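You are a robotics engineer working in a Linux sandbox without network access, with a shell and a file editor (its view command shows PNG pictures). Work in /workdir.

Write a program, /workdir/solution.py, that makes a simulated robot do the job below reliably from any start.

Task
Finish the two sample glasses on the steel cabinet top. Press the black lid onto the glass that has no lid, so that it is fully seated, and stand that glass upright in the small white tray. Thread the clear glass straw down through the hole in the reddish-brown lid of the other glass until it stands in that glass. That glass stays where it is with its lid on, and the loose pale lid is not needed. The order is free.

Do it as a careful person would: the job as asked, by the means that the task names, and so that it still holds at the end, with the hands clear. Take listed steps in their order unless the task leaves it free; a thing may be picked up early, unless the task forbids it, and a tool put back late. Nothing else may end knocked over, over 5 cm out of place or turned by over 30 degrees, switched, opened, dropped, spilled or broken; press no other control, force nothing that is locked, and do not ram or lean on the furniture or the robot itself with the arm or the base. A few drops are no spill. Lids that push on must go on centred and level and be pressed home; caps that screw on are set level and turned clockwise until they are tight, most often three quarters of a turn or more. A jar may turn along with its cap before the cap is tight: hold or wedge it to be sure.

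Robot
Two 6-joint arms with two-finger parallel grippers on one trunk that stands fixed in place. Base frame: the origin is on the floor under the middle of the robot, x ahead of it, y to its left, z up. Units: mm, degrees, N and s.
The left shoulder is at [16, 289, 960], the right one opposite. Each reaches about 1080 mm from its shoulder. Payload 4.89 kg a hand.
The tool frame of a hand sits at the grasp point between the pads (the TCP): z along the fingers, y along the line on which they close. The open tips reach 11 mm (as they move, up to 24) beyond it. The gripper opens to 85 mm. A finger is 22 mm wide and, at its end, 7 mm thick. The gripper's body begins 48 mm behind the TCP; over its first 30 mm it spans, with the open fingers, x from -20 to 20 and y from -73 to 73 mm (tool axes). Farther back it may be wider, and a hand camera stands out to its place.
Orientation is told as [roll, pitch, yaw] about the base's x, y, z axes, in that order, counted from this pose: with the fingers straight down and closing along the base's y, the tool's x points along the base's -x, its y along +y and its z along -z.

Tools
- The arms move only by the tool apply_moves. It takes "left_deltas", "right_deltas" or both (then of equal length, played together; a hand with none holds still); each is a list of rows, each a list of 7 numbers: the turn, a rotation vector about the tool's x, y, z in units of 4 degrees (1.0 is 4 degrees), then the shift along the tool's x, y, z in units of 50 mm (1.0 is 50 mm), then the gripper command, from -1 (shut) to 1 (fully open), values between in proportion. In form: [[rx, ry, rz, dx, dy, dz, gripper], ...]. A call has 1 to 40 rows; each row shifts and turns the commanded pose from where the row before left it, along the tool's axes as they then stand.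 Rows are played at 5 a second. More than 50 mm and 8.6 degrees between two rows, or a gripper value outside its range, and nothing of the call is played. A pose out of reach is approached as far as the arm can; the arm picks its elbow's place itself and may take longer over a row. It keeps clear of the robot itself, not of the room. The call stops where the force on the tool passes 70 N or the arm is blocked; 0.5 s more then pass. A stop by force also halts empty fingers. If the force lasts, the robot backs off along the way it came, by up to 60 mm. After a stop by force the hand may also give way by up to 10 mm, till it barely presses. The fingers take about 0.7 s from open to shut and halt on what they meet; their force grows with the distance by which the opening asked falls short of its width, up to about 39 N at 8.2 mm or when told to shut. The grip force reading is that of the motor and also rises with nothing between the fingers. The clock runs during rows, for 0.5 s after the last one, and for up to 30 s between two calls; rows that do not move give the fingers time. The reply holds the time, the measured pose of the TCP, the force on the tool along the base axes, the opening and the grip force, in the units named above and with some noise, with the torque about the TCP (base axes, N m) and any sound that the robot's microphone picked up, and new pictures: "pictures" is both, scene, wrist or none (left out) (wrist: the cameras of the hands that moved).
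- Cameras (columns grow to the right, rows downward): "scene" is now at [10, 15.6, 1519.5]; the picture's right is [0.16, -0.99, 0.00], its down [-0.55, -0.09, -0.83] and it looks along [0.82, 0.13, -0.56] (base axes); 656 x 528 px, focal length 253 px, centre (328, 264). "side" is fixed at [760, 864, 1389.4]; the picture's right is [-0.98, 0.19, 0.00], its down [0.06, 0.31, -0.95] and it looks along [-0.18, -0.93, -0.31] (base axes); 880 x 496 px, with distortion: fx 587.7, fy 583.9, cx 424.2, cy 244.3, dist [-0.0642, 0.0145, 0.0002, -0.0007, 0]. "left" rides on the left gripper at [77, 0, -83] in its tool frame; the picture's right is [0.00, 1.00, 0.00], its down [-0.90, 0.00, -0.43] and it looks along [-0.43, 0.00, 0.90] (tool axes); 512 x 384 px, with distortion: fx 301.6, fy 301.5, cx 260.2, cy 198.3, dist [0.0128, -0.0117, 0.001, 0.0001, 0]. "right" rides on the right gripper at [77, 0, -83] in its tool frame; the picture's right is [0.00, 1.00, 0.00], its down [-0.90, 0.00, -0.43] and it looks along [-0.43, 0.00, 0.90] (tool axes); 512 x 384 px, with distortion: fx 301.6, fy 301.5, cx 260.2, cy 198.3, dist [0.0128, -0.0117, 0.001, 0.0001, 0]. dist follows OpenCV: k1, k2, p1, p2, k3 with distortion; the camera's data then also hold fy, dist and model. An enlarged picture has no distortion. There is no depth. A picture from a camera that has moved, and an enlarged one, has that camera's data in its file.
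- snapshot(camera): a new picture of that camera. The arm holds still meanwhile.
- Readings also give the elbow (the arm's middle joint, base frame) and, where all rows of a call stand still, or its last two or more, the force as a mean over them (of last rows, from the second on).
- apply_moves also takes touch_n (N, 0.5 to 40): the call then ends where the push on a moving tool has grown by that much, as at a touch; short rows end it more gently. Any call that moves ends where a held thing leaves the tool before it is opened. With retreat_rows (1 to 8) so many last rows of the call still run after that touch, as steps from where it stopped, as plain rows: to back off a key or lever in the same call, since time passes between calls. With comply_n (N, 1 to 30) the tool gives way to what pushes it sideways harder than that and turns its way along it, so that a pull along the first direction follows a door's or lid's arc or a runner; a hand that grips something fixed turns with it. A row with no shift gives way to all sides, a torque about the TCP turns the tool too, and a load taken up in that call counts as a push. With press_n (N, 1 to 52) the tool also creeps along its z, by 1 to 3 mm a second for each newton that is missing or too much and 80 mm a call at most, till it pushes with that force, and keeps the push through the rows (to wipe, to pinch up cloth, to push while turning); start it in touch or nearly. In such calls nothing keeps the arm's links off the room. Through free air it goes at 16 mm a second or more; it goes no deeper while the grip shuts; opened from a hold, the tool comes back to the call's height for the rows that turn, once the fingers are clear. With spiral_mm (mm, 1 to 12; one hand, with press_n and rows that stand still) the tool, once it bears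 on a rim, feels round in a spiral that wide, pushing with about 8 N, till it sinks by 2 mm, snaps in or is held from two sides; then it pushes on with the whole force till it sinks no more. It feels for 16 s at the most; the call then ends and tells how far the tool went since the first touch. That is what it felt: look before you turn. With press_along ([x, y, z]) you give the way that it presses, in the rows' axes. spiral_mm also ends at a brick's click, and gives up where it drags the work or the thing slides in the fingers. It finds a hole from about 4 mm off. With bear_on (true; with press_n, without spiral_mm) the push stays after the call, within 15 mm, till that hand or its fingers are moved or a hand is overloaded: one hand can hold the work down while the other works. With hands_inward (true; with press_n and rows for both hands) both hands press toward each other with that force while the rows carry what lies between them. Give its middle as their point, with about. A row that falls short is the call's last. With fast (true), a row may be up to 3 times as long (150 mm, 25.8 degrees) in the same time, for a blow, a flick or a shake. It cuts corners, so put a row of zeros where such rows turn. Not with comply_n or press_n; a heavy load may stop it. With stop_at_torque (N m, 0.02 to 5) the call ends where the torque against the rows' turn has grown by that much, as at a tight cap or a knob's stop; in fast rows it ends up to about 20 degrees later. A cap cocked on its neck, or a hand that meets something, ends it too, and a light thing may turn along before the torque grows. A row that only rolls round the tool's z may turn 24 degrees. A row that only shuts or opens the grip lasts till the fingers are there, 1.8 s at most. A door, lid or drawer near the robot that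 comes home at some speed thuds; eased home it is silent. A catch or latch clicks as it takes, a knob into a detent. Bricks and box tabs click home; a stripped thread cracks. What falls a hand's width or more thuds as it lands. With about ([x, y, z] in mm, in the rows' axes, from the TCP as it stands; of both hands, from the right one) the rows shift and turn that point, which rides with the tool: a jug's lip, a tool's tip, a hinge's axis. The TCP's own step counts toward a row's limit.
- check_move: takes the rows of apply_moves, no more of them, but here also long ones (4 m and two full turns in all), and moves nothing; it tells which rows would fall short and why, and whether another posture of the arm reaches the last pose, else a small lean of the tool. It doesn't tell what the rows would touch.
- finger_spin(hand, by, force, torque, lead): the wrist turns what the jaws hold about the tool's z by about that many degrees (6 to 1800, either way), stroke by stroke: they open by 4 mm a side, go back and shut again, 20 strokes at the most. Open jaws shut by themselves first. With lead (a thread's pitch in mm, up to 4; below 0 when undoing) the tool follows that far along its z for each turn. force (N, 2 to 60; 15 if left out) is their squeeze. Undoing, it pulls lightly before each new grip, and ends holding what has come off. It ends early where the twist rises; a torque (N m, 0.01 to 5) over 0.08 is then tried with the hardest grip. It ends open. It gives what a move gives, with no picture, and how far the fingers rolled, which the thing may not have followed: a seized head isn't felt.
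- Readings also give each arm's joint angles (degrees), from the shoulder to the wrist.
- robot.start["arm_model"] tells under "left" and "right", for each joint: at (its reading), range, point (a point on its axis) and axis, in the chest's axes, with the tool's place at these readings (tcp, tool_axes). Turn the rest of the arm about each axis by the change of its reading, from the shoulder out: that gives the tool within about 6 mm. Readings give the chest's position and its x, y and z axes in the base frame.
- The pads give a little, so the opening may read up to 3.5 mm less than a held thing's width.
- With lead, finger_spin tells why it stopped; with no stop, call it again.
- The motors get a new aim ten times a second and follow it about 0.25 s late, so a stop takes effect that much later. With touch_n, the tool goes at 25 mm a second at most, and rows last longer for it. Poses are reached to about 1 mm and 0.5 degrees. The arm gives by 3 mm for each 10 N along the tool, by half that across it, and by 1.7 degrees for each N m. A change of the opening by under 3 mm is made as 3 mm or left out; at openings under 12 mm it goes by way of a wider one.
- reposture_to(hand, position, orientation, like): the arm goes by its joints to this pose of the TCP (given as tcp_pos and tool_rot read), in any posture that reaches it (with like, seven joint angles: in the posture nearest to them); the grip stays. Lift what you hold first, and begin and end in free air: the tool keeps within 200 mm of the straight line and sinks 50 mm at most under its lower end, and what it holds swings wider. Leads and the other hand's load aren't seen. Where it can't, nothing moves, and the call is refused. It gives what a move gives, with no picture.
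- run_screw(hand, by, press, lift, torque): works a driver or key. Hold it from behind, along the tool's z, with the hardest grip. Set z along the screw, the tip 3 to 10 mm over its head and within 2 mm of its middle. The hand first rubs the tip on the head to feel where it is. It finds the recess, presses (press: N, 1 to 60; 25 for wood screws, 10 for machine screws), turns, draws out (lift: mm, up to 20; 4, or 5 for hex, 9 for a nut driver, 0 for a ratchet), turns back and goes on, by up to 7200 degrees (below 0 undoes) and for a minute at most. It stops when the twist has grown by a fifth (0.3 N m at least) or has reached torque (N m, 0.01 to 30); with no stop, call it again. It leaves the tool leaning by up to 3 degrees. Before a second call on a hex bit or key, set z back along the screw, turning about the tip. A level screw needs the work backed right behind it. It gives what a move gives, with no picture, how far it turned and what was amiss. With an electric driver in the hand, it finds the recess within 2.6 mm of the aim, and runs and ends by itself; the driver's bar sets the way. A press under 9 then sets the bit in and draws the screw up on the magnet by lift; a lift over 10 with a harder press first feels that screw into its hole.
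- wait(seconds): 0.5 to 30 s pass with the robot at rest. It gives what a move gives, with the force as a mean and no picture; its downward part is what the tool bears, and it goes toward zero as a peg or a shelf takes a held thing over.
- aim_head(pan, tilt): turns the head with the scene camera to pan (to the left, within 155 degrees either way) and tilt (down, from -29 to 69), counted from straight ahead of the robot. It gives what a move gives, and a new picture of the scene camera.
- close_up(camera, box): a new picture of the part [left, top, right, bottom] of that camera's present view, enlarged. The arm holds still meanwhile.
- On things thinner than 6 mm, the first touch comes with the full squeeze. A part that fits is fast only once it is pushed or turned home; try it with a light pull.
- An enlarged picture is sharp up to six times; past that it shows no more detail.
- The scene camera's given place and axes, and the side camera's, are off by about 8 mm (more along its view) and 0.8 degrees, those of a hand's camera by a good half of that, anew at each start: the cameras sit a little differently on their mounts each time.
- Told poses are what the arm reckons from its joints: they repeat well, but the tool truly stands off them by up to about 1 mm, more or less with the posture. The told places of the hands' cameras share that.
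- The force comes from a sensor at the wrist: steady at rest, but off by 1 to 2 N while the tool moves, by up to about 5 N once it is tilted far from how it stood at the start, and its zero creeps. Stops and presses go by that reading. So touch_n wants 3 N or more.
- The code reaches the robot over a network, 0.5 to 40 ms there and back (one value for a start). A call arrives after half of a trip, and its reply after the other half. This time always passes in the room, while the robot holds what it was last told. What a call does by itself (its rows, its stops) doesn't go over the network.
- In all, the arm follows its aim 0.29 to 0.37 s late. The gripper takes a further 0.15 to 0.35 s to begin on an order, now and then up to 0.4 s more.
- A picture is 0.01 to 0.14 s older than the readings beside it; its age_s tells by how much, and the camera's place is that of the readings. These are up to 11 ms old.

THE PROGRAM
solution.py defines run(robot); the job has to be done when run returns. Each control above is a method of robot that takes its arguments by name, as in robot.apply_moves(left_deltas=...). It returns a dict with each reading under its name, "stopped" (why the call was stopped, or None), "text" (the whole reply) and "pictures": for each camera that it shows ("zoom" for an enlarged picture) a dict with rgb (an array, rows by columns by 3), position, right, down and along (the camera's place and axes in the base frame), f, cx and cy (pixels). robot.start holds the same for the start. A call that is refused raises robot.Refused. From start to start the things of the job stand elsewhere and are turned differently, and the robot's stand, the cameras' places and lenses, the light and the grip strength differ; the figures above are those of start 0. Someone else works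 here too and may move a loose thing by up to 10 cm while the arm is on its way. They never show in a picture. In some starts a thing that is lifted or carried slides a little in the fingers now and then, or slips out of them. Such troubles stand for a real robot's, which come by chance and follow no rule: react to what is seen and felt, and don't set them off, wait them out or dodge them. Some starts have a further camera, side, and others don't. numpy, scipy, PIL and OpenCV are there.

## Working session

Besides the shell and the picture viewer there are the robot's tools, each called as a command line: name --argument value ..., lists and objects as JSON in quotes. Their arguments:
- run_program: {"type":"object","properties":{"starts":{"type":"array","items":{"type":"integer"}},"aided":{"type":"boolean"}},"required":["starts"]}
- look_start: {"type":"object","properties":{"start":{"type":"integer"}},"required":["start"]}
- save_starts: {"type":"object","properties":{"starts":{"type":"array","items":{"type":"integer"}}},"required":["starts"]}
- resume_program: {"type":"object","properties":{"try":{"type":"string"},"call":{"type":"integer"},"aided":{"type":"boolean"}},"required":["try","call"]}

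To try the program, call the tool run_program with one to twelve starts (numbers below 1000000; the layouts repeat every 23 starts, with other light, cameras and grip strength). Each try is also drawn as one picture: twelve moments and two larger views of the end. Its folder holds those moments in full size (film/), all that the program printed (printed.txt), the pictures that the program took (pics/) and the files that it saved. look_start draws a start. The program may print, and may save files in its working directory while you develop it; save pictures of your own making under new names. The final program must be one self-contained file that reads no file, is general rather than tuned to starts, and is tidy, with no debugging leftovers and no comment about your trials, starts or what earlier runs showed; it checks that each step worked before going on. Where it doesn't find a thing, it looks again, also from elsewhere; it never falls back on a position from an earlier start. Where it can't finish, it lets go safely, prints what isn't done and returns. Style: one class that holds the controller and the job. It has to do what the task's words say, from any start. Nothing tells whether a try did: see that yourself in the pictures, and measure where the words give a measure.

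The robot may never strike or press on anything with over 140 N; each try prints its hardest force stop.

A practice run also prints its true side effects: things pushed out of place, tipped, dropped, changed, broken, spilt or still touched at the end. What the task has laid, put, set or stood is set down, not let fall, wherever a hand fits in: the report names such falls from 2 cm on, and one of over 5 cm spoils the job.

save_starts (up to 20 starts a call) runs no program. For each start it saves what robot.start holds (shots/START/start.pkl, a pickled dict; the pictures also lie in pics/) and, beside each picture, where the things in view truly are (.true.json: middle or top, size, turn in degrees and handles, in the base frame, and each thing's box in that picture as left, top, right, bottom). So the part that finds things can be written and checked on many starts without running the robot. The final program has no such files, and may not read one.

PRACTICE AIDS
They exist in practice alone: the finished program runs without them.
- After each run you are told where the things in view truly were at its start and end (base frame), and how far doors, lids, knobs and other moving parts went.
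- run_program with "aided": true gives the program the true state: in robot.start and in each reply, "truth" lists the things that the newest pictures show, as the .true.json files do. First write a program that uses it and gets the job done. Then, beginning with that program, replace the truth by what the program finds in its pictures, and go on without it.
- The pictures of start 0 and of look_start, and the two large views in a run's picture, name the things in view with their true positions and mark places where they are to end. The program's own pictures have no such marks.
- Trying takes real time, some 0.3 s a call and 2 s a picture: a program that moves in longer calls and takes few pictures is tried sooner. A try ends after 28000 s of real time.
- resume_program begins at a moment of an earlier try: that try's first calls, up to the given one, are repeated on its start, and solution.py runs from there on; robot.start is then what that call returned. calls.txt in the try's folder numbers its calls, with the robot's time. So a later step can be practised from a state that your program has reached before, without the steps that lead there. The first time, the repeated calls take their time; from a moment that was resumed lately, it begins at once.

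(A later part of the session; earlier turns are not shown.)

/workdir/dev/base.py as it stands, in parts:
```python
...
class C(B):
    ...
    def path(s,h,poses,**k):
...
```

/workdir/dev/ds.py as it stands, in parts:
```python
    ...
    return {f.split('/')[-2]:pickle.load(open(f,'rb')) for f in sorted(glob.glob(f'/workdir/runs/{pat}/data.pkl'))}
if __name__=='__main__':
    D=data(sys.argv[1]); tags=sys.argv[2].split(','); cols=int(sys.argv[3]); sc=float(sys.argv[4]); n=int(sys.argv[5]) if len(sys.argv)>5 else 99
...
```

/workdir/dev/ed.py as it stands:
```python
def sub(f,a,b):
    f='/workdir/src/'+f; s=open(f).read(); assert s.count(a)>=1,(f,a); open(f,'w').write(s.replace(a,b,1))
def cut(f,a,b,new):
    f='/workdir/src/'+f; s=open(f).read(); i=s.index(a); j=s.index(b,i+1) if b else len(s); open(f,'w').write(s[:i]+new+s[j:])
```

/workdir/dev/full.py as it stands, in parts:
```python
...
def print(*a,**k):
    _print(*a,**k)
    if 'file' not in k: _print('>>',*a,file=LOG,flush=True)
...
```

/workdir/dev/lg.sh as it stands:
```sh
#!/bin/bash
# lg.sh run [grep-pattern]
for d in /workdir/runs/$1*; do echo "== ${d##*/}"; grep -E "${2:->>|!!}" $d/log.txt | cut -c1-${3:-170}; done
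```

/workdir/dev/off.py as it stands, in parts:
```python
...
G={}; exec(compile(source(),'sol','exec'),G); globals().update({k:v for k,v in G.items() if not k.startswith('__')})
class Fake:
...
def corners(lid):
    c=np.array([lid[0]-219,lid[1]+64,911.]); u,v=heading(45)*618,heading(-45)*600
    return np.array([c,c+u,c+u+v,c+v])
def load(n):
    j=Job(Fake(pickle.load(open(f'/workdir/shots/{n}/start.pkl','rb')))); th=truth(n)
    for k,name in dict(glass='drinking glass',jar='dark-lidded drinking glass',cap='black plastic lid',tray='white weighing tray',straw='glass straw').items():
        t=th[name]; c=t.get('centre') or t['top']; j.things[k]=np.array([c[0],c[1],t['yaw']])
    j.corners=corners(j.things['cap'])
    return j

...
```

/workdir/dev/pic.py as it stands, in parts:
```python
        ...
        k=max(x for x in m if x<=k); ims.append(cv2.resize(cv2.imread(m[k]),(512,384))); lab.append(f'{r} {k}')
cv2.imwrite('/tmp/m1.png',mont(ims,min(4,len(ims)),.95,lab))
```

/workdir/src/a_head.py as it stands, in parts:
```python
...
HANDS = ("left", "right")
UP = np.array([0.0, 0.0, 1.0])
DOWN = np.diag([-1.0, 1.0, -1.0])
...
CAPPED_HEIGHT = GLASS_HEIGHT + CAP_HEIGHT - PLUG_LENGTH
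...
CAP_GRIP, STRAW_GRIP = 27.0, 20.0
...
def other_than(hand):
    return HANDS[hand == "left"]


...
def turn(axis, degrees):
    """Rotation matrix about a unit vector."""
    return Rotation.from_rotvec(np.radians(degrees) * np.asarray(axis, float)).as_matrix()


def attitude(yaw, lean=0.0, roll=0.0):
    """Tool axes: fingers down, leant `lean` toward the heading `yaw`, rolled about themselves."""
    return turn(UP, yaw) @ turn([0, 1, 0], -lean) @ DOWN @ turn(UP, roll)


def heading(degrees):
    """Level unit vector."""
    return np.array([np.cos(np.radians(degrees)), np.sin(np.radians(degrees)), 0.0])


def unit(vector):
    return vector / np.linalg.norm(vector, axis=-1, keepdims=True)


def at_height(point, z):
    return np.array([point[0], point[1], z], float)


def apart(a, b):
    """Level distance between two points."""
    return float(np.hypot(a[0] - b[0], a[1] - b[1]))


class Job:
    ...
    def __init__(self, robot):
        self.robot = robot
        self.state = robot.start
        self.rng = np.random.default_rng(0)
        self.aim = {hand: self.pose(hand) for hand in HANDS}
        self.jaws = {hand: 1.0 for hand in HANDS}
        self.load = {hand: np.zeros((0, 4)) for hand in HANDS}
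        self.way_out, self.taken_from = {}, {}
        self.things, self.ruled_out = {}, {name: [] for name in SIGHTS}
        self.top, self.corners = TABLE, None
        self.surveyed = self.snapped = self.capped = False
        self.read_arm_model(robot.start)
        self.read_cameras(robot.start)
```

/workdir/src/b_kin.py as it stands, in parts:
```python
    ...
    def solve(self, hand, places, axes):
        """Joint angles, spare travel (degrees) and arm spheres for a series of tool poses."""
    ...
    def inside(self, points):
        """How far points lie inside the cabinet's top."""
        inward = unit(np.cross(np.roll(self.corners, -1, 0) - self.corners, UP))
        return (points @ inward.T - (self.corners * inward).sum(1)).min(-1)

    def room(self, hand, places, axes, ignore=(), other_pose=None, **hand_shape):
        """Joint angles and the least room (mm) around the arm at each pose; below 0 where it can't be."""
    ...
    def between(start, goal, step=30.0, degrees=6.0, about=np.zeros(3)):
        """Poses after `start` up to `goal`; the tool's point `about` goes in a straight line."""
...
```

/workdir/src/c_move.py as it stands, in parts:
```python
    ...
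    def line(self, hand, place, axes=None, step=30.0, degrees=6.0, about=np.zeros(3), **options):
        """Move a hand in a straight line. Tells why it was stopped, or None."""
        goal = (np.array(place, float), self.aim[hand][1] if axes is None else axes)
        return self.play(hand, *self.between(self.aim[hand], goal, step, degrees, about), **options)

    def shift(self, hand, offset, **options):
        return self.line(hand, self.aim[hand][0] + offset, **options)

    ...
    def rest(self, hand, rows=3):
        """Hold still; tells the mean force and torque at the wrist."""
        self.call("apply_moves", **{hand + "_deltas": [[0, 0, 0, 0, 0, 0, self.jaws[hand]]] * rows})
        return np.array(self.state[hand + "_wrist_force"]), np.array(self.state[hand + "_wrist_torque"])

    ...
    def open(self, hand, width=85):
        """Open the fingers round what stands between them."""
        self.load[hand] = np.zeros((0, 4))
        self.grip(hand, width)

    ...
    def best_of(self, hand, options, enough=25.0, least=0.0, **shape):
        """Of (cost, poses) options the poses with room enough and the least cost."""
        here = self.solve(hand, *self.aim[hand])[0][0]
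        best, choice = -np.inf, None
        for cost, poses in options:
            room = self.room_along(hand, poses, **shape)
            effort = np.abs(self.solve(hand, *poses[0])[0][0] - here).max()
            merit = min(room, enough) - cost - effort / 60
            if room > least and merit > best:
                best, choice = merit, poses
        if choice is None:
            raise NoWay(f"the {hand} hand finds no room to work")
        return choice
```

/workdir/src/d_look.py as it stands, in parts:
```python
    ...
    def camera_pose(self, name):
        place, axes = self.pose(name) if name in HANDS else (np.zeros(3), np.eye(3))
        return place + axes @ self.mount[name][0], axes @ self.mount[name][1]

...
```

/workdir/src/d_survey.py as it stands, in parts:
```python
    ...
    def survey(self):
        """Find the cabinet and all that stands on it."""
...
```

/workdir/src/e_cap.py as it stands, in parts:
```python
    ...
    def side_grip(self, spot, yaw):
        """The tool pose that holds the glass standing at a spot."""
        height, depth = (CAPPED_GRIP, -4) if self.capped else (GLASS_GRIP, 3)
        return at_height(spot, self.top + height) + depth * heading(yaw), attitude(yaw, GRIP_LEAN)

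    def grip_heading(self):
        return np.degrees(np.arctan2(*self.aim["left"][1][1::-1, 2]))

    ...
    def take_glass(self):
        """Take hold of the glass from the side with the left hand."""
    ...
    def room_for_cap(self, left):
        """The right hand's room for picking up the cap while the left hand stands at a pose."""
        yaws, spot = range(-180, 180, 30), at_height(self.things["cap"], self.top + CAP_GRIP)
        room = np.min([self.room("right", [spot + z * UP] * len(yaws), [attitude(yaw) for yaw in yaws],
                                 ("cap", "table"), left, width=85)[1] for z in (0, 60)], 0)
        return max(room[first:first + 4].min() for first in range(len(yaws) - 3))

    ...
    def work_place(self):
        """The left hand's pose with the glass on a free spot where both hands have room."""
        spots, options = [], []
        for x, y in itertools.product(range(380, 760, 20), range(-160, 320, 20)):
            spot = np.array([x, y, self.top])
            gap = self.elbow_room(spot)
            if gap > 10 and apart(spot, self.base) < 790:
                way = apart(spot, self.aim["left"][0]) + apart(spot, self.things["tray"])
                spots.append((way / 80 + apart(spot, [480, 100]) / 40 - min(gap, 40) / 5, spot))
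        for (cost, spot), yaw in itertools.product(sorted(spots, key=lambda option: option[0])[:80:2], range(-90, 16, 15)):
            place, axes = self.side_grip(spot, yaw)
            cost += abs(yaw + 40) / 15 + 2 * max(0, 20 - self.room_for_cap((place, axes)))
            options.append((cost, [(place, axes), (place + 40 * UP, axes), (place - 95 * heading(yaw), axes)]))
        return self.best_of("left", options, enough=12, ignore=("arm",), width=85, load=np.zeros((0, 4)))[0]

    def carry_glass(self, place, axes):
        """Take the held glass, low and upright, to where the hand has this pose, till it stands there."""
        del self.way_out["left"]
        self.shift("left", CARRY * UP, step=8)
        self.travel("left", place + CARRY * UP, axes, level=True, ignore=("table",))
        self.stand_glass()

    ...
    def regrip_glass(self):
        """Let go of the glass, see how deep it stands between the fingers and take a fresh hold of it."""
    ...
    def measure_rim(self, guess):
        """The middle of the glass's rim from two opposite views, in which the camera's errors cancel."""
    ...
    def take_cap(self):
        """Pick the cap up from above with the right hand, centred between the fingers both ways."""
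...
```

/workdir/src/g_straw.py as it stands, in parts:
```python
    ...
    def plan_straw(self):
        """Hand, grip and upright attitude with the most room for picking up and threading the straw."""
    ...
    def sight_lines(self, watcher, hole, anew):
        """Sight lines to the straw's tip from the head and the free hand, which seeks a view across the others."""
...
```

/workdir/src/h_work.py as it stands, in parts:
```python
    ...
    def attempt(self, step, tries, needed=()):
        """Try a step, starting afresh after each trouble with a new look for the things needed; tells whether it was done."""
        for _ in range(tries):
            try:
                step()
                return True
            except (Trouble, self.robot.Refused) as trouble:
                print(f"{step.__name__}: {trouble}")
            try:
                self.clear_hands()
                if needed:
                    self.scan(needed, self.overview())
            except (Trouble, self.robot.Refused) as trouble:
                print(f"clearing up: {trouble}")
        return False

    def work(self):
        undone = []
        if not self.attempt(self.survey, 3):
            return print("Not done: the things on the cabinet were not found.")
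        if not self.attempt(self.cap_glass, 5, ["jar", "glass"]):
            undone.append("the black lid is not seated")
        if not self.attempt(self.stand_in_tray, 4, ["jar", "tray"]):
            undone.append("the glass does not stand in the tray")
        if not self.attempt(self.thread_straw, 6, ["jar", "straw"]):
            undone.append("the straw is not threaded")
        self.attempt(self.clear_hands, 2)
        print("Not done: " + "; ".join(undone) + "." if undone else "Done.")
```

```bash
cd /workdir; dev/lg.sh 119 '>>|!!|sunk|pressed|in tray|short|bump|pinch|spot straw (right|left)' 170
```

```text
== 119_start60
 63 97s spot straw right [534.1   54.96 149.5 ] 1.17
146 275s sunk 3.0
164 302s !! heard: snap
191 342s pressed [0.83 0.73 0.63 0.63] True
227 403s in tray [2.28 0.28] 3.9
241 424s spot straw right [533.83  56.73 150.5 ] 1.24
247 440s pinch (0, 5, 180, 0) [-0.24 -0.47  0.46]
281 490s short -0.37
>> Done.
== 119_start61
 60 95s spot straw right [604.5  -68.63 137.  ] 1.3
143 276s sunk 3.9
155 294s !! heard: snap
187 343s pressed [-0.27 -0.37 -0.27 -0.37] True
223 408s in tray [2.17 0.29] 4.0
238 431s spot straw right [604.47 -69.3  137.  ] 1.34
244 448s pinch (0, 5, 180, 0) [-1.12  0.88 -0.24]
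286 506s short -0.68
>> Done.
== 119_start62
 61 92s spot straw right [ 683.76 -185.12   74.  ] 1.21
148 270s sunk 3.41
167 297s !! heard: snap
193 336s pressed [-1.64 -1.44 -1.54 -1.54] True
233 403s in tray [1.3  0.84] 3.9
244 420s spot straw right [ 683.75 -187.3    74.5 ] 0.98
251 439s pinch (180, 5, 180, 0) [ 0.08  0.1  -3.5 ]
278 486s short -0.28
>> Done.
== 119_start63
 63 92s spot straw right [ 538.81 -233.68  129.  ] 0.86
154 280s sunk 3.2
172 306s !! heard: snap
198 343s pressed [-0.55 -0.35 -0.15 -0.35] True
234 402s in tray [1.36 0.72] 3.7
245 420s spot straw right [ 537.29 -233.93  130.  ] 0.58
251 433s pinch (0, 5, 180, 0) [-1.93  0.06 -0.22]
253 436s !! stopped in row 5 (right hand): the held thing left the tool; the commanded pose is now the measured one
>> thread_straw: the straw slipped out of the right hand
266 458s spot straw right [ 539.19 -239.03  130.5 ] 0.62
272 470s pinch (0, 5, 180, 0) [-0.56 -0.49 -0.42]
274 474s !! stopped in row 5 (right hand): the held thing left the tool; the commanded pose is now the measured one
>> thread_straw: the straw slipped out of the right hand
287 495s spot straw right [ 538.33 -239.31  131.5 ] 0.65
293 509s pinch (0, 5, 180, 0) [-1.25 -1.43 -0.42]
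327 544s bump [0.8  0.52 0.06]
337 554s bump [-0.74  0.16  0.  ]
358 587s short -0.61
>> Done.
== 119_start64
 60 85s spot straw right [ 557.33 -186.03  152.  ] 0.61
147 259s sunk 4.31
159 277s !! heard: snap
192 323s pressed [ 0.24  0.34 -0.06  0.54] True
228 386s in tray [0.9  0.88] 3.6
239 404s spot straw right [ 557.26 -187.11  151.  ] 0.48
245 416s pinch (0, 5, 180, 0) [ 0.38  0.06 -0.93]
249 420s !! stopped in row 5 (right hand): the held thing left the tool; the commanded pose is now the measured one
>> thread_straw: the straw slipped out of the right hand
262 442s spot straw right [ 564.74 -183.11  153.5 ] 0.51
268 454s pinch (0, 5, 180, 0) [ 0.26  0.86 -1.13]
270 457s !! stopped in row 5 (right hand): the held thing left the tool; the commanded pose is now the measured one
>> thread_straw: the straw slipped out of the right hand
283 478s spot straw right [ 567.08 -182.58  153.5 ] 0.49
289 493s pinch (180, 5, 180, 0) [ 0.11  0.44 -1.13]
314 538s short -1.0
>> Done.
== 119_start65
 60 89s spot straw right [ 640.7  -215.05   39.  ] 0.73
155 292s sunk 2.9
175 321s !! heard: snap
200 356s pressed [ 0.35  0.25 -0.05  0.15] True
239 420s in tray [1.56 6.14] 3.7
250 436s spot straw right [ 638.24 -215.27   38.5 ] 0.44
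256 448s pinch (0, 5, 180, 0) [-0.58  0.48 -0.22]
260 452s !! stopped in row 5 (right hand): the held thing left the tool; the commanded pose is now the measured one
>> thread_straw: the straw slipped out of the right hand
273 473s spot straw right [ 602.33 -210.27   39.  ] 0.36
279 484s pinch (0, 5, 180, 0) [0.7  0.42 0.08]
>> thread_straw: the right hand missed the straw
294 507s spot straw right [ 651.13 -216.14   37.  ] 0.38
300 519s pinch (0, 5, 180, 0) [-0.78 -0.32 -0.22]
302 522s !! stopped in row 5 (right hand): the held thing left the tool; the commanded pose is now the measured one
>> thread_straw: the straw slipped out of the right hand
315 542s spot straw right [ 626.2  -232.46   37.  ] 0.31
321 547s spot straw right [ 636.46 -224.55   36.5 ] 0.38
327 559s pinch (0, 5, 180, 0) [ 0.21  0.43 -0.32]
339 582s bump [-0.33  0.49 -0.15]
346 589s bump [ 0.39 -0.34  0.34]
371 623s short -0.34
>> Done.
== 119_start66
 71 116s spot straw right [737.99  33.8   45.5 ] 0.14
 80 128s spot straw right [ 534.83 -219.68  148.5 ] 0.84
170 313s sunk 3.71
188 340s !! heard: snap
214 379s pressed [-1.74 -1.64 -1.54 -1.64] True
250 443s in tray [1.08 2.4 ] 3.6
261 468s spot straw right [ 533.23 -219.07  148.5 ] 1.01
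269 488s pinch (180, 5, 180, 0) [-0.63  0.1  -2.81]
303 526s bump [-0.11  0.72 -0.25]
317 555s short -0.5
>> Done.
== 119_start67
 82 140s spot straw right [796.98 -49.6   48.  ] 0.01
 92 156s spot straw right [ 562.38 -218.75  162.  ] 0.63
184 348s sunk 3.9
203 376s !! heard: snap
227 413s pressed [-0.63 -0.63 -0.53 -0.73] True
263 473s in tray [2.15 2.93] 3.8
275 496s spot straw right [ 565.86 -220.76  162.5 ] 1.23
281 512s pinch (0, 5, 180, 0) [-0.08  0.72 -1.  ]
305 556s short -0.38
>> Done.
== 119_start68
 72 122s spot straw right [517.26  32.19  50.5 ] 0.03
 81 137s spot straw right [523.37  38.54  50.  ] 0.05
 90 151s spot straw right [611.63 -55.26 143.  ] 1.19
181 334s sunk 3.3
199 359s !! heard: snap
225 397s pressed [-0.75 -0.75 -0.55 -0.75] True
261 461s in tray [1.   0.96] 3.8
278 487s spot straw right [611.11 -55.47 143.  ] 1.28
284 503s pinch (180, 5, 180, 0) [ 0.24 -0.37 -0.82]
>> thread_straw: the right hand missed the straw
299 530s spot straw right [566.26 -81.75 143.5 ] 1.15
305 546s pinch (180, 5, 180, 0) [ 0.02  0.67 -0.62]
329 590s short -0.3
>> Done.
== 119_start69
 61 105s spot straw right [577.14 -58.79 102.  ] 1.35
152 289s sunk 2.9
171 314s !! heard: snap
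198 351s pressed [0.35 0.25 0.45 0.55] True
235 411s in tray [2.45 3.71] 3.9
247 431s spot straw right [577.44 -60.66 102.  ] 1.33
257 452s pinch (0, 5, 180, 0) [ 0.16 -0.16 -0.52]
285 493s short -0.1
>> Done.
== 119_start70
 60 93s spot straw right [ 595.04 -147.6   164.5 ] 0.91
144 268s sunk 4.31
156 287s !! heard: snap
189 334s pressed [1.81 1.21 1.51 1.71] True
230 403s in tray [0.59 3.26] 3.9
241 426s spot straw right [ 596.39 -149.42  163.  ] 0.68
251 446s pinch (180, 5, 180, 0) [ 0.03 -0.56  0.44]
>> thread_straw: the right hand missed the straw
266 481s spot straw right [530.26 -78.71 163.5 ] 0.66
272 496s pinch (180, 5, 180, 0) [0.36 0.9  0.34]
303 533s bump [0.18 0.14 0.07]
313 544s bump [-0.81 -0.38  0.  ]
325 555s bump [ 0.2  -0.73  0.24]
339 584s short -0.54
>> Done.
== 119_start71
 60 84s spot straw right [723.59 107.83  43.5 ] 0.05
 69 97s spot straw right [ 731.48 -261.41   62.  ] 1.1
 75 103s spot straw right [ 732.91 -258.4    62.  ] 1.16
168 288s sunk 3.7
180 306s !! heard: snap
212 352s pressed [0.63 0.33 0.43 0.13] True
252 418s in tray [1.13 0.88] 4.0
263 436s spot straw right [ 732.43 -257.62   61.5 ] 0.59
269 452s pinch (0, 5, 180, -8) [ 1.77 -1.74  0.98]
>> thread_straw: the right hand missed the straw
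284 476s spot straw right [ 807.13 -219.01   62.  ] 1.24
290 491s pinch (180, 15, 0, 8) [0.3  0.85 1.03]
307 515s bump [-0.51 -0.09  0.17]
317 524s bump [1.09 0.01 0.  ]
328 534s bump [0.73 0.42 0.24]
339 559s short -0.64
>> Done.
```

```bash
cd /workdir; cat dev/p5.py; cat dev/p1.py; python - <<'EOF'
import sys; sys.path.insert(0,'/workdir/dev')
from off import *
R=turn(UP,45)[:2,:2]
for n in range(23):
    j=load(n); c=j.corners[0][:2]
    f=lambda p:np.round((p[:2]-c)@np.array([heading(45)[:2],heading(-45)[:2]]).T).astype(int)
    print(n,c.round(),*[f'{k}{f(v)}'+(f'{v[2]:.0f}' if k in('straw','tray') else '') for k,v in j.things.items()])
EOF
```

```text
import sys,time; sys.path.insert(0,'/workdir/dev')
from off import *
Job.note=lambda s,*a:None
def setpose(j,hand,p,R,w):
    j.aim[hand]=(p,R); j.state=dict(j.state); j.state[hand+'_tcp_pos']=p; j.state[hand+'_tool_rot']=Rotation.from_matrix(R@DOWN).as_euler('xyz',degrees=True); j.state[hand+'_grip_width']=w
def way(j,goal,ign):
    t=time.time(); st=j.aim['left']; poses=j.route('left',goal,True,ign)
    L=sum(np.linalg.norm(b[0]-a[0]) for a,b in zip([st]+poses,poses)); 
    return 'len %.0f rise %.0f room %.0f %.1fs'%(L,max(p[0][2] for p in poses)-goal[0][2],j.room_along('left',[st]+poses,ignore=ign),time.time()-t)
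for n in map(int,sys.argv[1:]) if len(sys.argv)>1 else range(23):
    j=load(n); j.surveyed=True; j.call=lambda *a,**k:{'text':''}
    th=truth(n); 
    if 'bamboo lid' in th: j.things['spare']=np.array(th['bamboo lid']['centre'])
    setpose(j,'right',np.array([300,-330,1260.]),attitude(10),85); setpose(j,'left',np.array([300,330,1260.]),attitude(-10),85)
    try:
        spot=j.things['glass']; grips=[(yaw,*j.side_grip(spot,yaw)) for yaw in range(-135,91,5)]
        p,R=j.best_of('left',[(0,[(place-95*heading(yaw),axes),(place,axes)]) for yaw,place,axes in grips],ignore=('glass',))[1]
        setpose(j,'left',p+12*UP,R,68); j.load['left']=j.drum(R,at_height(spot,j.top)-p,36,148); del j.things['glass']
        wp=j.work_place(); a=way(j,(wp[0]+12*UP,wp[1]),('table',))
        yaw=np.degrees(np.arctan2(wp[1][1,2],wp[1][0,2])); j.capped=True; del j.things['cap']
        p,R=j.side_grip(wp[0],yaw); setpose(j,'left',p+12*UP,R,68); j.load['left']=j.drum(R,at_height(wp[0],j.top)-p,36,172)
        t=time.time(); tray=j.things['tray']; g=j.beside_tray(tray)
        print(n,wp[0][:2],round(yaw),a,'| beside',g[0][:2]-tray[:2],round(np.degrees(np.arctan2(g[1][1,2],g[1][0,2]))),'%.1fs'%(time.time()-t),way(j,(g[0]+12*UP,g[1]),('table',)))
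    except Trouble as e: print(n,e)
import sys,time; sys.path.insert(0,'/workdir/dev')
from off import *
for n in range(23):
    j=load(n); j.surveyed=True; j.things['glass']=j.things['tray']; del j.things['cap']; t=time.time()
    try:
        h,g,R=j.plan_straw(); print(n,h,g,round(np.degrees(np.arctan2(R[1,2],R[0,2]))),'%.1fs'%(time.time()-t))
    except Trouble as e: print(n,e)
0 [241.  99.] glass[352 184] jar[146 519] cap[110 200] tray[467 367]-104 straw[125 351]103
1 [276.  64.] glass[218 100] jar[216 555] cap[110 200] tray[214 322]43 straw[ 76 375]164
2 [311.  29.] glass[371  64] jar[156 390] cap[110 200] tray[437 298]-123 straw[ 87 504]62
3 [241.  29.] glass[330 419] jar[303 542] cap[110 200] tray[491 361]-43 straw[ 63 346]154
4 [241.  29.] glass[260 122] jar[405 467] cap[110 200] tray[558 267]56 straw[132 303]-113
5 [241.  99.] glass[361 163] jar[460 397] cap[110 200] tray[520 233]-65 straw[118 499]167
6 [241. 100.] glass[116 352] jar[379 373] cap[110 200] tray[555 384]-100 straw[ 98 484]-127
7 [241.  29.] glass[308  95] jar[ 85 509] cap[110 200] tray[460 436]-80 straw[114 432]-131
8 [241.  29.] glass[215  76] jar[269 239] cap[110 200] tray[387 114]132 straw[132 492]-3
9 [241.  29.] glass[389  99] jar[309 388] cap[110 200] tray[525 136]20 straw[ 91 480]-40
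10 [205.  64.] glass[320 246] jar[250 555] cap[110 200] tray[506 369]-80 straw[134 371]-126
11 [241.  29.] glass[380 367] jar[262 532] cap[110 200] tray[476 136]30 straw[201 444]-145
12 [276.  64.] glass[267  72] jar[296 438] cap[110 200] tray[361 224]55 straw[ 37 408]126
13 [241.  29.] glass[120 304] jar[462 266] cap[110 200] tray[472  57]-42 straw[298 449]-109
14 [205.  64.] glass[310 286] jar[466 409] cap[110 200] tray[448 246]-5 straw[227 238]149
15 [241.  29.] glass[504 309] jar[226 523] cap[110 200] tray[455 148]-64 straw[185 330]-43
16 [241.  99.] glass[301 172] jar[346 347] cap[110 200] tray[490 334]-38 straw[110 514]73
17 [276.  -7.] glass[249 259] jar[426 401] cap[110 200] tray[343  87]-111 straw[ 25 349]-51
18 [241.  29.] glass[54 84] jar[242 474] cap[110 200] tray[544 236]84 straw[ 71 379]-29
19 [241.  29.] glass[279 188] jar[267 434] cap[110 200] tray[565 384]-85 straw[105 455]-140
20 [205.  64.] glass[256 470] jar[257 563] cap[110 200] tray[482 360]-4 straw[ 33 434]148
21 [276.  -7.] glass[220 455] jar[344 378] cap[110 200] tray[342 168]-124 straw[ 53 354]163
22 [205.  64.] glass[473 183] jar[105 534] cap[110 200] tray[474 401]84 straw[204 371]143
```

```bash
cd /workdir; cat > dev/fake.py <<'EOF'
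"""kinematic-only run of the whole job on made-up layouts"""
import sys,time,os; os.environ['OMP_NUM_THREADS']='1'; os.environ['OPENBLAS_NUM_THREADS']='1'
sys.path.insert(0,'/workdir/dev')
from off import *
import off,builtins
BASE=[]
for n in range(23):
    j=load(n); c=j.corners[0][:2]; M=np.array([heading(45)[:2],heading(-45)[:2]])
    BASE.append((c,{k:np.r_[M@(v[:2]-c),v[2]] for k,v in j.things.items()}))
def segd(p,s):
    h=heading(s[2])[:2]; t=np.clip((p[:2]-s[:2])@h,-100,100); return np.linalg.norm(p[:2]-s[:2]-t*h)
def layout(seed):
    if seed<23: j=load(seed); T=dict(j.things); return j.corners,T
    r=np.random.default_rng(seed); c=BASE[r.integers(23)][0]; C=corners(c+[219,-64])
    def ins(p):
        uv=M@(p[:2]-c); return min(uv[0],618-uv[0],uv[1],600-uv[1])
    while True:
        T={}
        for k in ('cap','glass','jar','tray','straw'):
            uv=BASE[r.integers(23)][1][k][:2]+(r.normal(0,35,2) if k!='cap' else 0); T[k]=np.r_[c+uv@M,r.uniform(-180,180)]
        T['spare']=np.r_[c+np.array([r.uniform(400,570),r.uniform(400,550)])@M,0]
        R=dict(cap=38,glass=36,jar=36,tray=66,spare=35)
        ok=all(apart(T[a],T[b])>R[a]+R[b]+20 for a in R for b in R if a<b) and all(segd(T[a],T['straw'])>R[a]+15 for a in R)
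        ok&=all(ins(T[a])>min(R[a],52) for a in R) and all(ins(T['straw'][:2]+s*heading(T['straw'][2])[:2])>10 for s in(-100,100))
        if ok: return C,T
class K(Job):
    def __init__(s,seed):
        super().__init__(Fake(pickle.load(open(f'/workdir/shots/{seed%23}/start.pkl','rb'))))
        s.state=dict(s.state); s.C,s.T=layout(seed); s.log=[]; s.n=0
        for h in HANDS: s.state[h+'_wrist_force']=[0,0,0]
    def note(s,*a): pass
    def call(s,name,**k): return {'text':''}
    def put(s,h,p,R):
        s.aim[h]=(p,R); s.state[h+'_tcp_pos']=p; s.state[h+'_tool_rot']=Rotation.from_matrix(R@DOWN).as_euler('xyz',degrees=True)
    def play(s,h,places,axes,**o):
        s.n+=len(places)
        if s.solve(h,places,axes)[1].min()<-6: s.log.append('unreach %s %s'%(h,sys._getframe(2).f_code.co_name))
        s.put(h,places[-1],axes[-1])
    def grip(s,h,w):
        s.jaws[h]=float(np.clip(w/42.5-1,-1,1)); s.state[h+'_grip_width']=w; return w
    def hold(s,h,name,sp,lo,hi):
        s.jaws[h]=-1; s.state[h+'_grip_width']=(lo+hi)/2; s.load[h],s.taken_from[h]=sp,(name,s.aim[h],s.things.pop(name))
    def lower(s,h,d):
        p,R=s.aim[h]; name=s.taken_from[h][0]
        if name=='glass':
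            p=at_height(p,s.side_grip(p,0)[0][2]+4*(apart(p,s.T['tray'])<30)); s.T['glass']=p-(s.side_grip(p,s.grip_heading())[0]-p)*[1,1,0]
        else: p=p-40*UP
        s.put(h,p,R); return True
    def photo(s,name,*a): return {'camera':name}
    def turn_head(s,*a): pass
    def spot(s,name,pics,near,reach,doubt=1): return s.T[name].copy() if name in s.T else None
    def spot_round(s,p,near,reach,name): return s.T[name].copy(),0.5
    def spot_tray(s,*a): return s.T['tray'].copy(),0.7
    def spot_lid(s,p,near,reach,name): return at_height(s.T[name],1063),0.5
    def spot_hole(s,*a): return at_height(s.T['jar'],1065)
    def fit_cameras(s,*a): return at_height(s.T['jar'],1065),0.5
    def fit_head(s,*a): pass
    def fit_cabinet(s,*a): s.corners=s.C; return np.zeros(3),0.6
    def concentric(s,p,near,z,*a): return at_height(s.T['glass'],z),0.35
    def twist_cap(s,rim,yaw):
        for a in (0,50,100,150): s.line('right',rim+(CAP_GRIP-2)*UP,attitude(yaw-a))
        return 3.5
    def press(s,spot,f): s.line('right',spot+24*UP); return s.top+CAPPED_HEIGHT
    def sight_tip(s,cam,hole):
        e=s.camera_pose(cam)[0]; return (e-hole,unit(hole+12*UP-e))
    def start_straw(s,h,tip,hole):
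        r=s.sight_lines(other_than(h),hole,True)
        if len(r)<2 or min(a[1]@b[1] for a,b in itertools.combinations(r,2))>0.9: s.log.append('poor sight')
        s.shift(h,-37*UP); return tip
if __name__=='__main__':
    for seed in eval(sys.argv[1]):
        j=K(seed); t=time.time(); G['print']=lambda m:j.log.append(m)
        j.work()
        short=[k for k,_ in itertools.groupby(j.log)]
        print(seed,'%.0fs rows %d'%(time.time()-t,j.n),' | '.join(dict.fromkeys(short))[:400],flush=True)
EOF
(timeout 550 python dev/fake.py 'range(100,140,2)' > /tmp/f1.txt 2>&1 &) ; timeout 550 python dev/fake.py 'range(101,140,2)' > /tmp/f2.txt 2>&1; sleep 10; cat /tmp/f1.txt /tmp/f2.txt
```

```text
100 4s rows 1069 Done.
102 13s rows 1059 Done.
104 81s rows 1966 cap_glass: the left hand finds no free way to [ 503.  200. 1032.] | stand_in_tray: the left hand finds no free way to [ 531.  177. 1032.] | Not done: the black lid is not seated; the glass does not stand in the tray.
106 7s rows 1170 poor sight | Done.
108 5s rows 1031 Done.
110 5s rows 1044 Done.
112 10s rows 1165 Done.
114 10s rows 1090 Done.
116 5s rows 1022 Done.
101 10s rows 1187 Done.
103 11s rows 1078 Done.
105 4s rows 1020 Done.
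107 4s rows 1071 Done.
109 4s rows 1067 Done.
111 6s rows 1075 Done.
113 17s rows 1208 poor sight | Done.
115 6s rows 1099 poor sight | Done.
117 8s rows 1358 thread_straw: no hand has room to thread the straw | Not done: the straw is not threaded.
119 5s rows 1059 Done.
121 9s rows 1007 Done.
123 9s rows 1142 Done.
125 6s rows 1023 Done.
127 7s rows 1046 Done.
129 4s rows 1086 Done.
131 6s rows 1038 Done.
133 5s rows 976 Done.
135 6s rows 1195 Done.
137 5s rows 1004 Done.
139 5s rows 1020 Done.
```

```bash
cd /workdir; cat /tmp/f1.txt | tail -5; cat > dev/lay.py <<'EOF'
import sys; sys.path.insert(0,'/workdir/dev')
from fake import *
ims=[]
for seed in eval(sys.argv[1]):
    C,T=layout(seed); im=np.full((480,480,3),255,np.uint8)
    P=lambda p:(int(240-(p[1]-40)*.5),int(240-(p[0]-660)*.5))
    cv2.polylines(im,[np.array([P(c) for c in C])],True,(0,0,0),1); cv2.line(im,P(C[2]),P(C[3]),(0,0,0),3)
    for k,col in dict(cap=(0,0,0),glass=(255,0,0),jar=(0,90,200),spare=(0,200,200)).items():
        if k in T: cv2.circle(im,P(T[k]),18,col,2)
    t=T['tray']; cv2.polylines(im,[np.array([P(t[:2]+a*62*heading(t[2])[:2]+b*47*heading(t[2]+90)[:2]) for a,b in((1,1),(1,-1),(-1,-1),(-1,1))])],True,(0,160,0),2)
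    t=T['straw']; cv2.line(im,P(t[:2]+100*heading(t[2])[:2]),P(t[:2]-100*heading(t[2])[:2]),(255,0,255),2)
    cv2.putText(im,str(seed),(5,25),0,.8,(0,0,255),2); ims.append(im)
while len(ims)%min(4,len(ims)): ims.append(0*im)
k=min(4,len(ims)); cv2.imwrite('/tmp/m1.png',cv2.resize(np.vstack([np.hstack(ims[i:i+k]) for i in range(0,len(ims),k)]),None,fx=.75,fy=.75,interpolation=cv2.INTER_AREA))
EOF
python dev/lay.py '[104,117,118,106,113,115]'
```

```text
112 10s rows 1165 Done.
114 10s rows 1090 Done.
116 5s rows 1022 Done.
118 11s rows 1142 poor sight | Done.
120 5s rows 1016 Done.
```

View /tmp/m1.png

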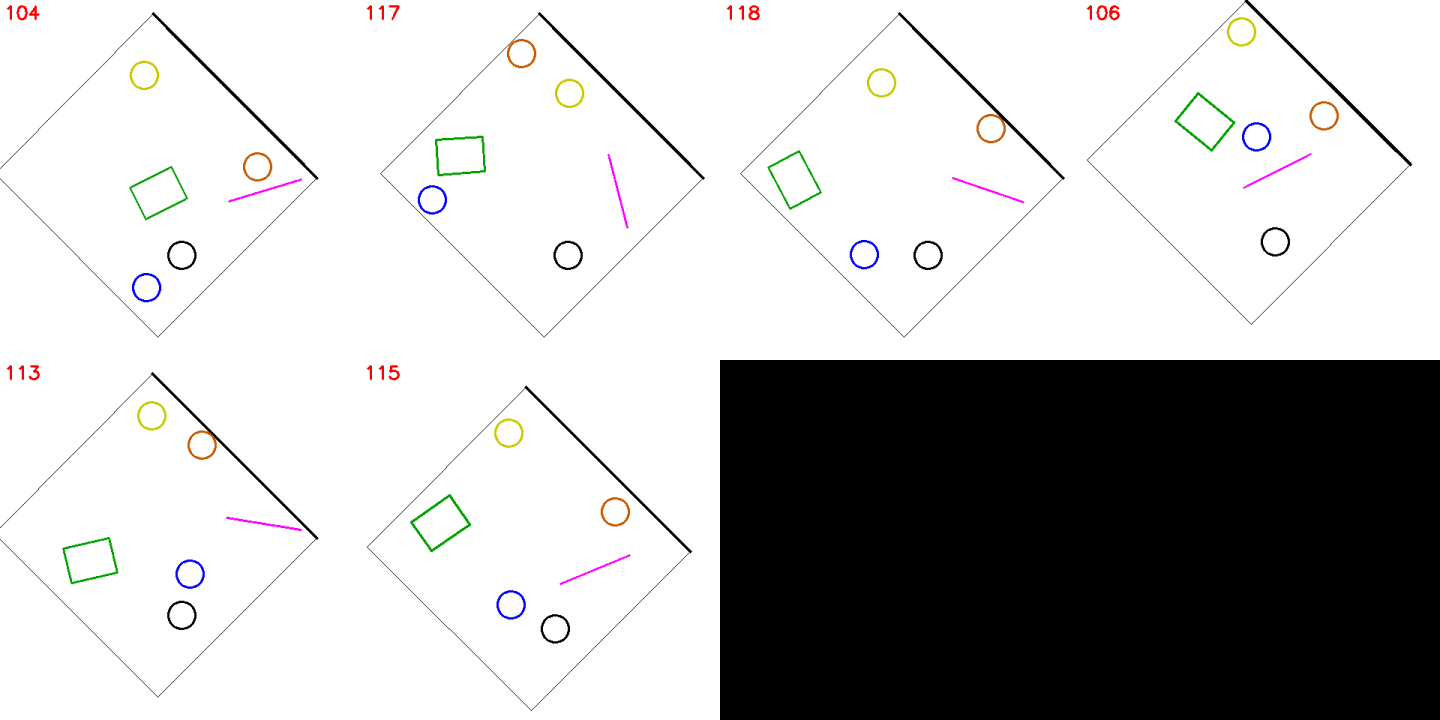

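```bash
cd /workdir; sleep 60; (python dev/fake.py 'range(140,300,2)' > /tmp/f1.txt 2>&1 &) ; python dev/fake.py 'range(141,300,2)' > /tmp/f2.txt 2>&1; sleep 100; cat /tmp/f1.txt /tmp/f2.txt | wc -l; cat /tmp/f1.txt /tmp/f2.txt | grep -v 'rows [0-9]* Done' | cut -c1-260
```

```text
Still running in the background as job /tmp/bash_jobs.1000/d13aa601e86d (pid 12493).
```

```bash
cat /tmp/bash_jobs.1000/d13aa601e86d/stdout; pgrep -af fake.py
```

```text
160
148 5s rows 1266 thread_straw: no hand has room to thread the straw | Not done: the straw is not threaded.
150 13s rows 1216 poor sight | Done.
168 6s rows 1152 poor sight | Done.
176 10s rows 1139 poor sight | Done.
258 5s rows 1072 poor sight | Done.
280 5s rows 1147 poor sight | Done.
290 5s rows 1105 poor sight | Done.
141 5s rows 1100 poor sight | Done.
143 5s rows 1106 poor sight | Done.
153 5s rows 1068 poor sight | Done.
155 3s rows 1219 poor sight | Done.
177 11s rows 1116 poor sight | Done.
209 12s rows 1943 cap_glass: the right hand finds no room to work | Not done: the black lid is not seated.
219 10s rows 1071 poor sight | Done.
227 5s rows 1084 poor sight | Done.
233 82s rows 2051 cap_glass: the left hand finds no free way to [ 582.  118. 1032.] | stand_in_tray: the left hand finds no free way to [ 807.   96. 1032.] | Not done: the black lid is not seated; the glass does not stand in the tray.
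241 4s rows 1755 cap_glass: the left hand finds no room to work | stand_in_tray: the left hand finds no room to work | Not done: the black lid is not seated; the glass does not stand in the tray.
287 4s rows 1134 poor sight | Done.
```

```bash
cd /workdir; python dev/lay.py '[104,148,209,233,241,141,155,258]'
```

```text
(no output)
```

View /tmp/m1.png

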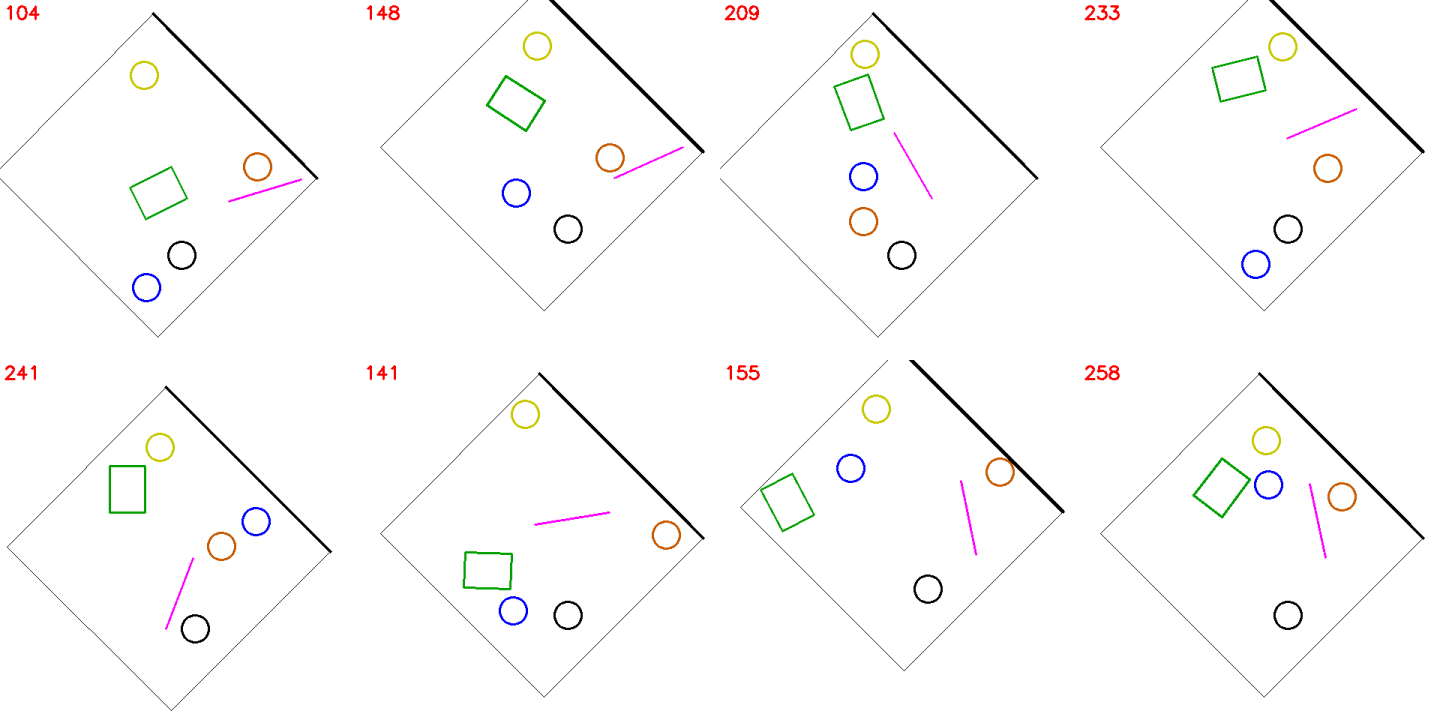

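```bash
cd /workdir; cat > dev/p7.py <<'EOF'
import sys; sys.path.insert(0,'/workdir/dev')
from fake import *
bad=0;N=0
for n in range(23):
    r=np.random.default_rng(n); out=[]
    for k in range(12):
        j=load(n); j.surveyed=True; j.things['glass']=j.things['tray']; del j.things['cap']
        while True:
            s=j.things['straw']+r.uniform(40,100)*heading(r.uniform(0,360))
            if segd(j.things['jar'],s)>45 and segd(j.things['tray'],s)>75 and all(j.inside(at_height(s,0)+e*heading(s[2]))>0 for e in(-100,100)): break
        j.things['straw']=s; N+=1
        try: j.plan_straw()
        except Trouble: bad+=1; out.append(s[:2].round())
    if out: print(n,out)
print(bad,N)
EOF
python dev/p7.py & python dev/fake.py 'range(23)' | grep -v 'rows [0-9]* Done'; wait
```

```text
6 [array([ 724., -228.])]
13 [array([863., -87.])]
2 276
0 7s rows 1119 poor sight | Done.
10 6s rows 1151 poor sight | Done.
20 6s rows 1147 poor sight | Done.
```

```bash
cd /workdir; cat > /tmp/d.py <<'EOF'
import sys; sys.path.insert(0,'/workdir/dev')
from fake import *
for seed in (104,233,209,18):
    j=K(seed); j.survey()
    try:
        j.take_glass(); print(seed,'yaw',j.grip_heading(),j.aim['left'][0],j.solve('left',*j.aim['left'])[:2], j.room('left',[j.aim['left'][0]+12*UP],[j.aim['left'][1]],('table',))[1])
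        p,R=j.work_place(); print(p,np.degrees(np.arctan2(R[1,2],R[0,2])),j.solve('left',p,R)[:2])
        a=(j.aim['left'][0]+12*UP,j.aim['left'][1]); P,A=j.between(a,(p+12*UP,R),20,5); print(j.room('left',P,A,('table',))[1])
        if seed==209:
            j.carry_glass(p,R); rim=j.measure_rim(j.regrip_glass()); print('rim'); j.take_cap(); print('cap')
    except Trouble as e: print(seed,e)
EOF
python /tmp/d.py
```

```text
104 yaw 84.99999999999999 [ 373.1  132.1 1020. ] (array([[ 47.2,  23.7,  90.2,  52.3, 134.1, 159.4]]), array([11.6])) [25.8]
[ 503.  200. 1020.] 0.0 (array([[ 19.8,  13.2, 145.2, 227.2, 108.6,   7. ]]), array([14.8]))
[ 19.9  14.2   8.8   3.8  -0.5  -4.   -6.4 -14.7 -18.5 -16.4 -10.1  -1.2   9.7  22.5  36.1  42.   42. ]
233 yaw 89.99999999999999 [ 434.3   54.6 1020. ] (array([[ 46.7,  38.5,  66.4,  41.4, 130.1, 162.2]]), array([8.8])) [32.]
[ 582.1  117.9 1020. ] -45.00000000000001 (array([[  1.2,  19.1, 133.6, 215.9,  49.4, -18.2]]), array([26.4]))
[ 26.1  20.4  14.9   9.7   4.9   0.6  -2.9  -5.6 -11.1 -17.2 -18.3 -14.8  -8.4  -0.1   9.6  20.7  33.2  42.   42.   42.   42.   42.   42.   42.   42.   42.   42. ]
209 yaw -95.0 [ 668.6  134.5 1020. ] (array([[  -6.9,   26. ,   92.9,   89.4,   23.2, -121.7]]), array([9.2])) [32.6]
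[ 740.  -83. 1020.] -89.99999999999999 (array([[ 11.5,  44.9,  76.8, 150.5,  23. , -59.2]]), array([9.]))
[31.4 29.8 28.5 12.1  4.   4.   4.   4.   4.1 11.8  9.  10.2]
209 the right hand finds no room to work
18 yaw -29.999999999999996 [ 341.6    6.5 1020. ] (array([[ 48.8,  13.5, 144.6, 227.1, 107.6,   6.6]]), array([15.4])) [42.]
[ 522.6  118.5 1020. ] -29.999999999999996 (array([[ 10.9,  14.8, 142.4, 226.2,  72.1,  -6.7]]), array([17.6]))
[42.  35.6 29.2 27.7 31.4 33.9 41.  42.  42.  42.  42. ]
```

```bash
cd /workdir; cat > /tmp/e.py <<'EOF'
import sys; sys.path.insert(0,'/workdir/dev')
from ed import *
sub('e_cap.py','''[:80:2], range(-90, 16, 15)):
            place, axes = self.side_grip(spot, yaw)
            cost += abs(yaw + 40) / 15 + 2 * max(0, 20 - self.room_for_cap((place, axes)))
''','''[:80:2], range(-90, 91, 15)):
            place, axes = self.side_grip(spot, yaw)
            cramped = self.solve("left", *self.between(self.aim["left"], (place, axes)))[1].min() < -8
            cost += abs(yaw + 40) / 15 + 2 * max(0, 20 - self.room_for_cap((place, axes))) + 40 * cramped
''')
sub('c_move.py','''merit = min(room, enough) - cost - effort / 60''','''merit = min(room, enough) - cost - effort / 60 + self.variety * self.rng.normal()''')
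sub('c_move.py','''the poses with room enough and the least cost."""''','''the poses with room enough and the least cost, give or take the variety."""''')
sub('a_head.py','''        self.rng = np.random.default_rng(0)
''','''        self.rng, self.variety = np.random.default_rng(0), 0.0
''')
sub('h_work.py','''        for _ in range(tries):
            try:
                step()
                return True
            except (Trouble, self.robot.Refused) as trouble:
                print(f"{step.__name__}: {trouble}")
''','''        self.variety = 0.0
        for _ in range(tries):
            try:
                step()
                return True
            except (Trouble, self.robot.Refused) as trouble:
                print(f"{step.__name__}: {trouble}")
                self.variety += 2.5 * isinstance(trouble, NoWay)
''')
sub('h_work.py','self.thread_straw, 6','self.thread_straw, 8')
EOF
python /tmp/e.py; python dev/fake.py '[104,233,18]' & python dev/fake.py '[209,241,0,1]'; wait
```

```text
209 15s rows 1762 cap_glass: the right hand finds no room to work | Done.
241 3s rows 1755 cap_glass: the left hand finds no room to work | stand_in_tray: the left hand finds no room to work | Not done: the black lid is not seated; the glass does not stand in the tray.
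104 24s rows 1431 cap_glass: the left hand finds no free way to [ 503.  200. 1032.] | cap_glass: the left hand finds no free way to [ 503.  220. 1032.] | Done.
0 8s rows 1118 poor sight | Done.
1 9s rows 1136 Done.
233 14s rows 1289 cap_glass: the left hand finds no free way to [ 582.  118. 1032.] | Done.
18 6s rows 1025 Done.
```

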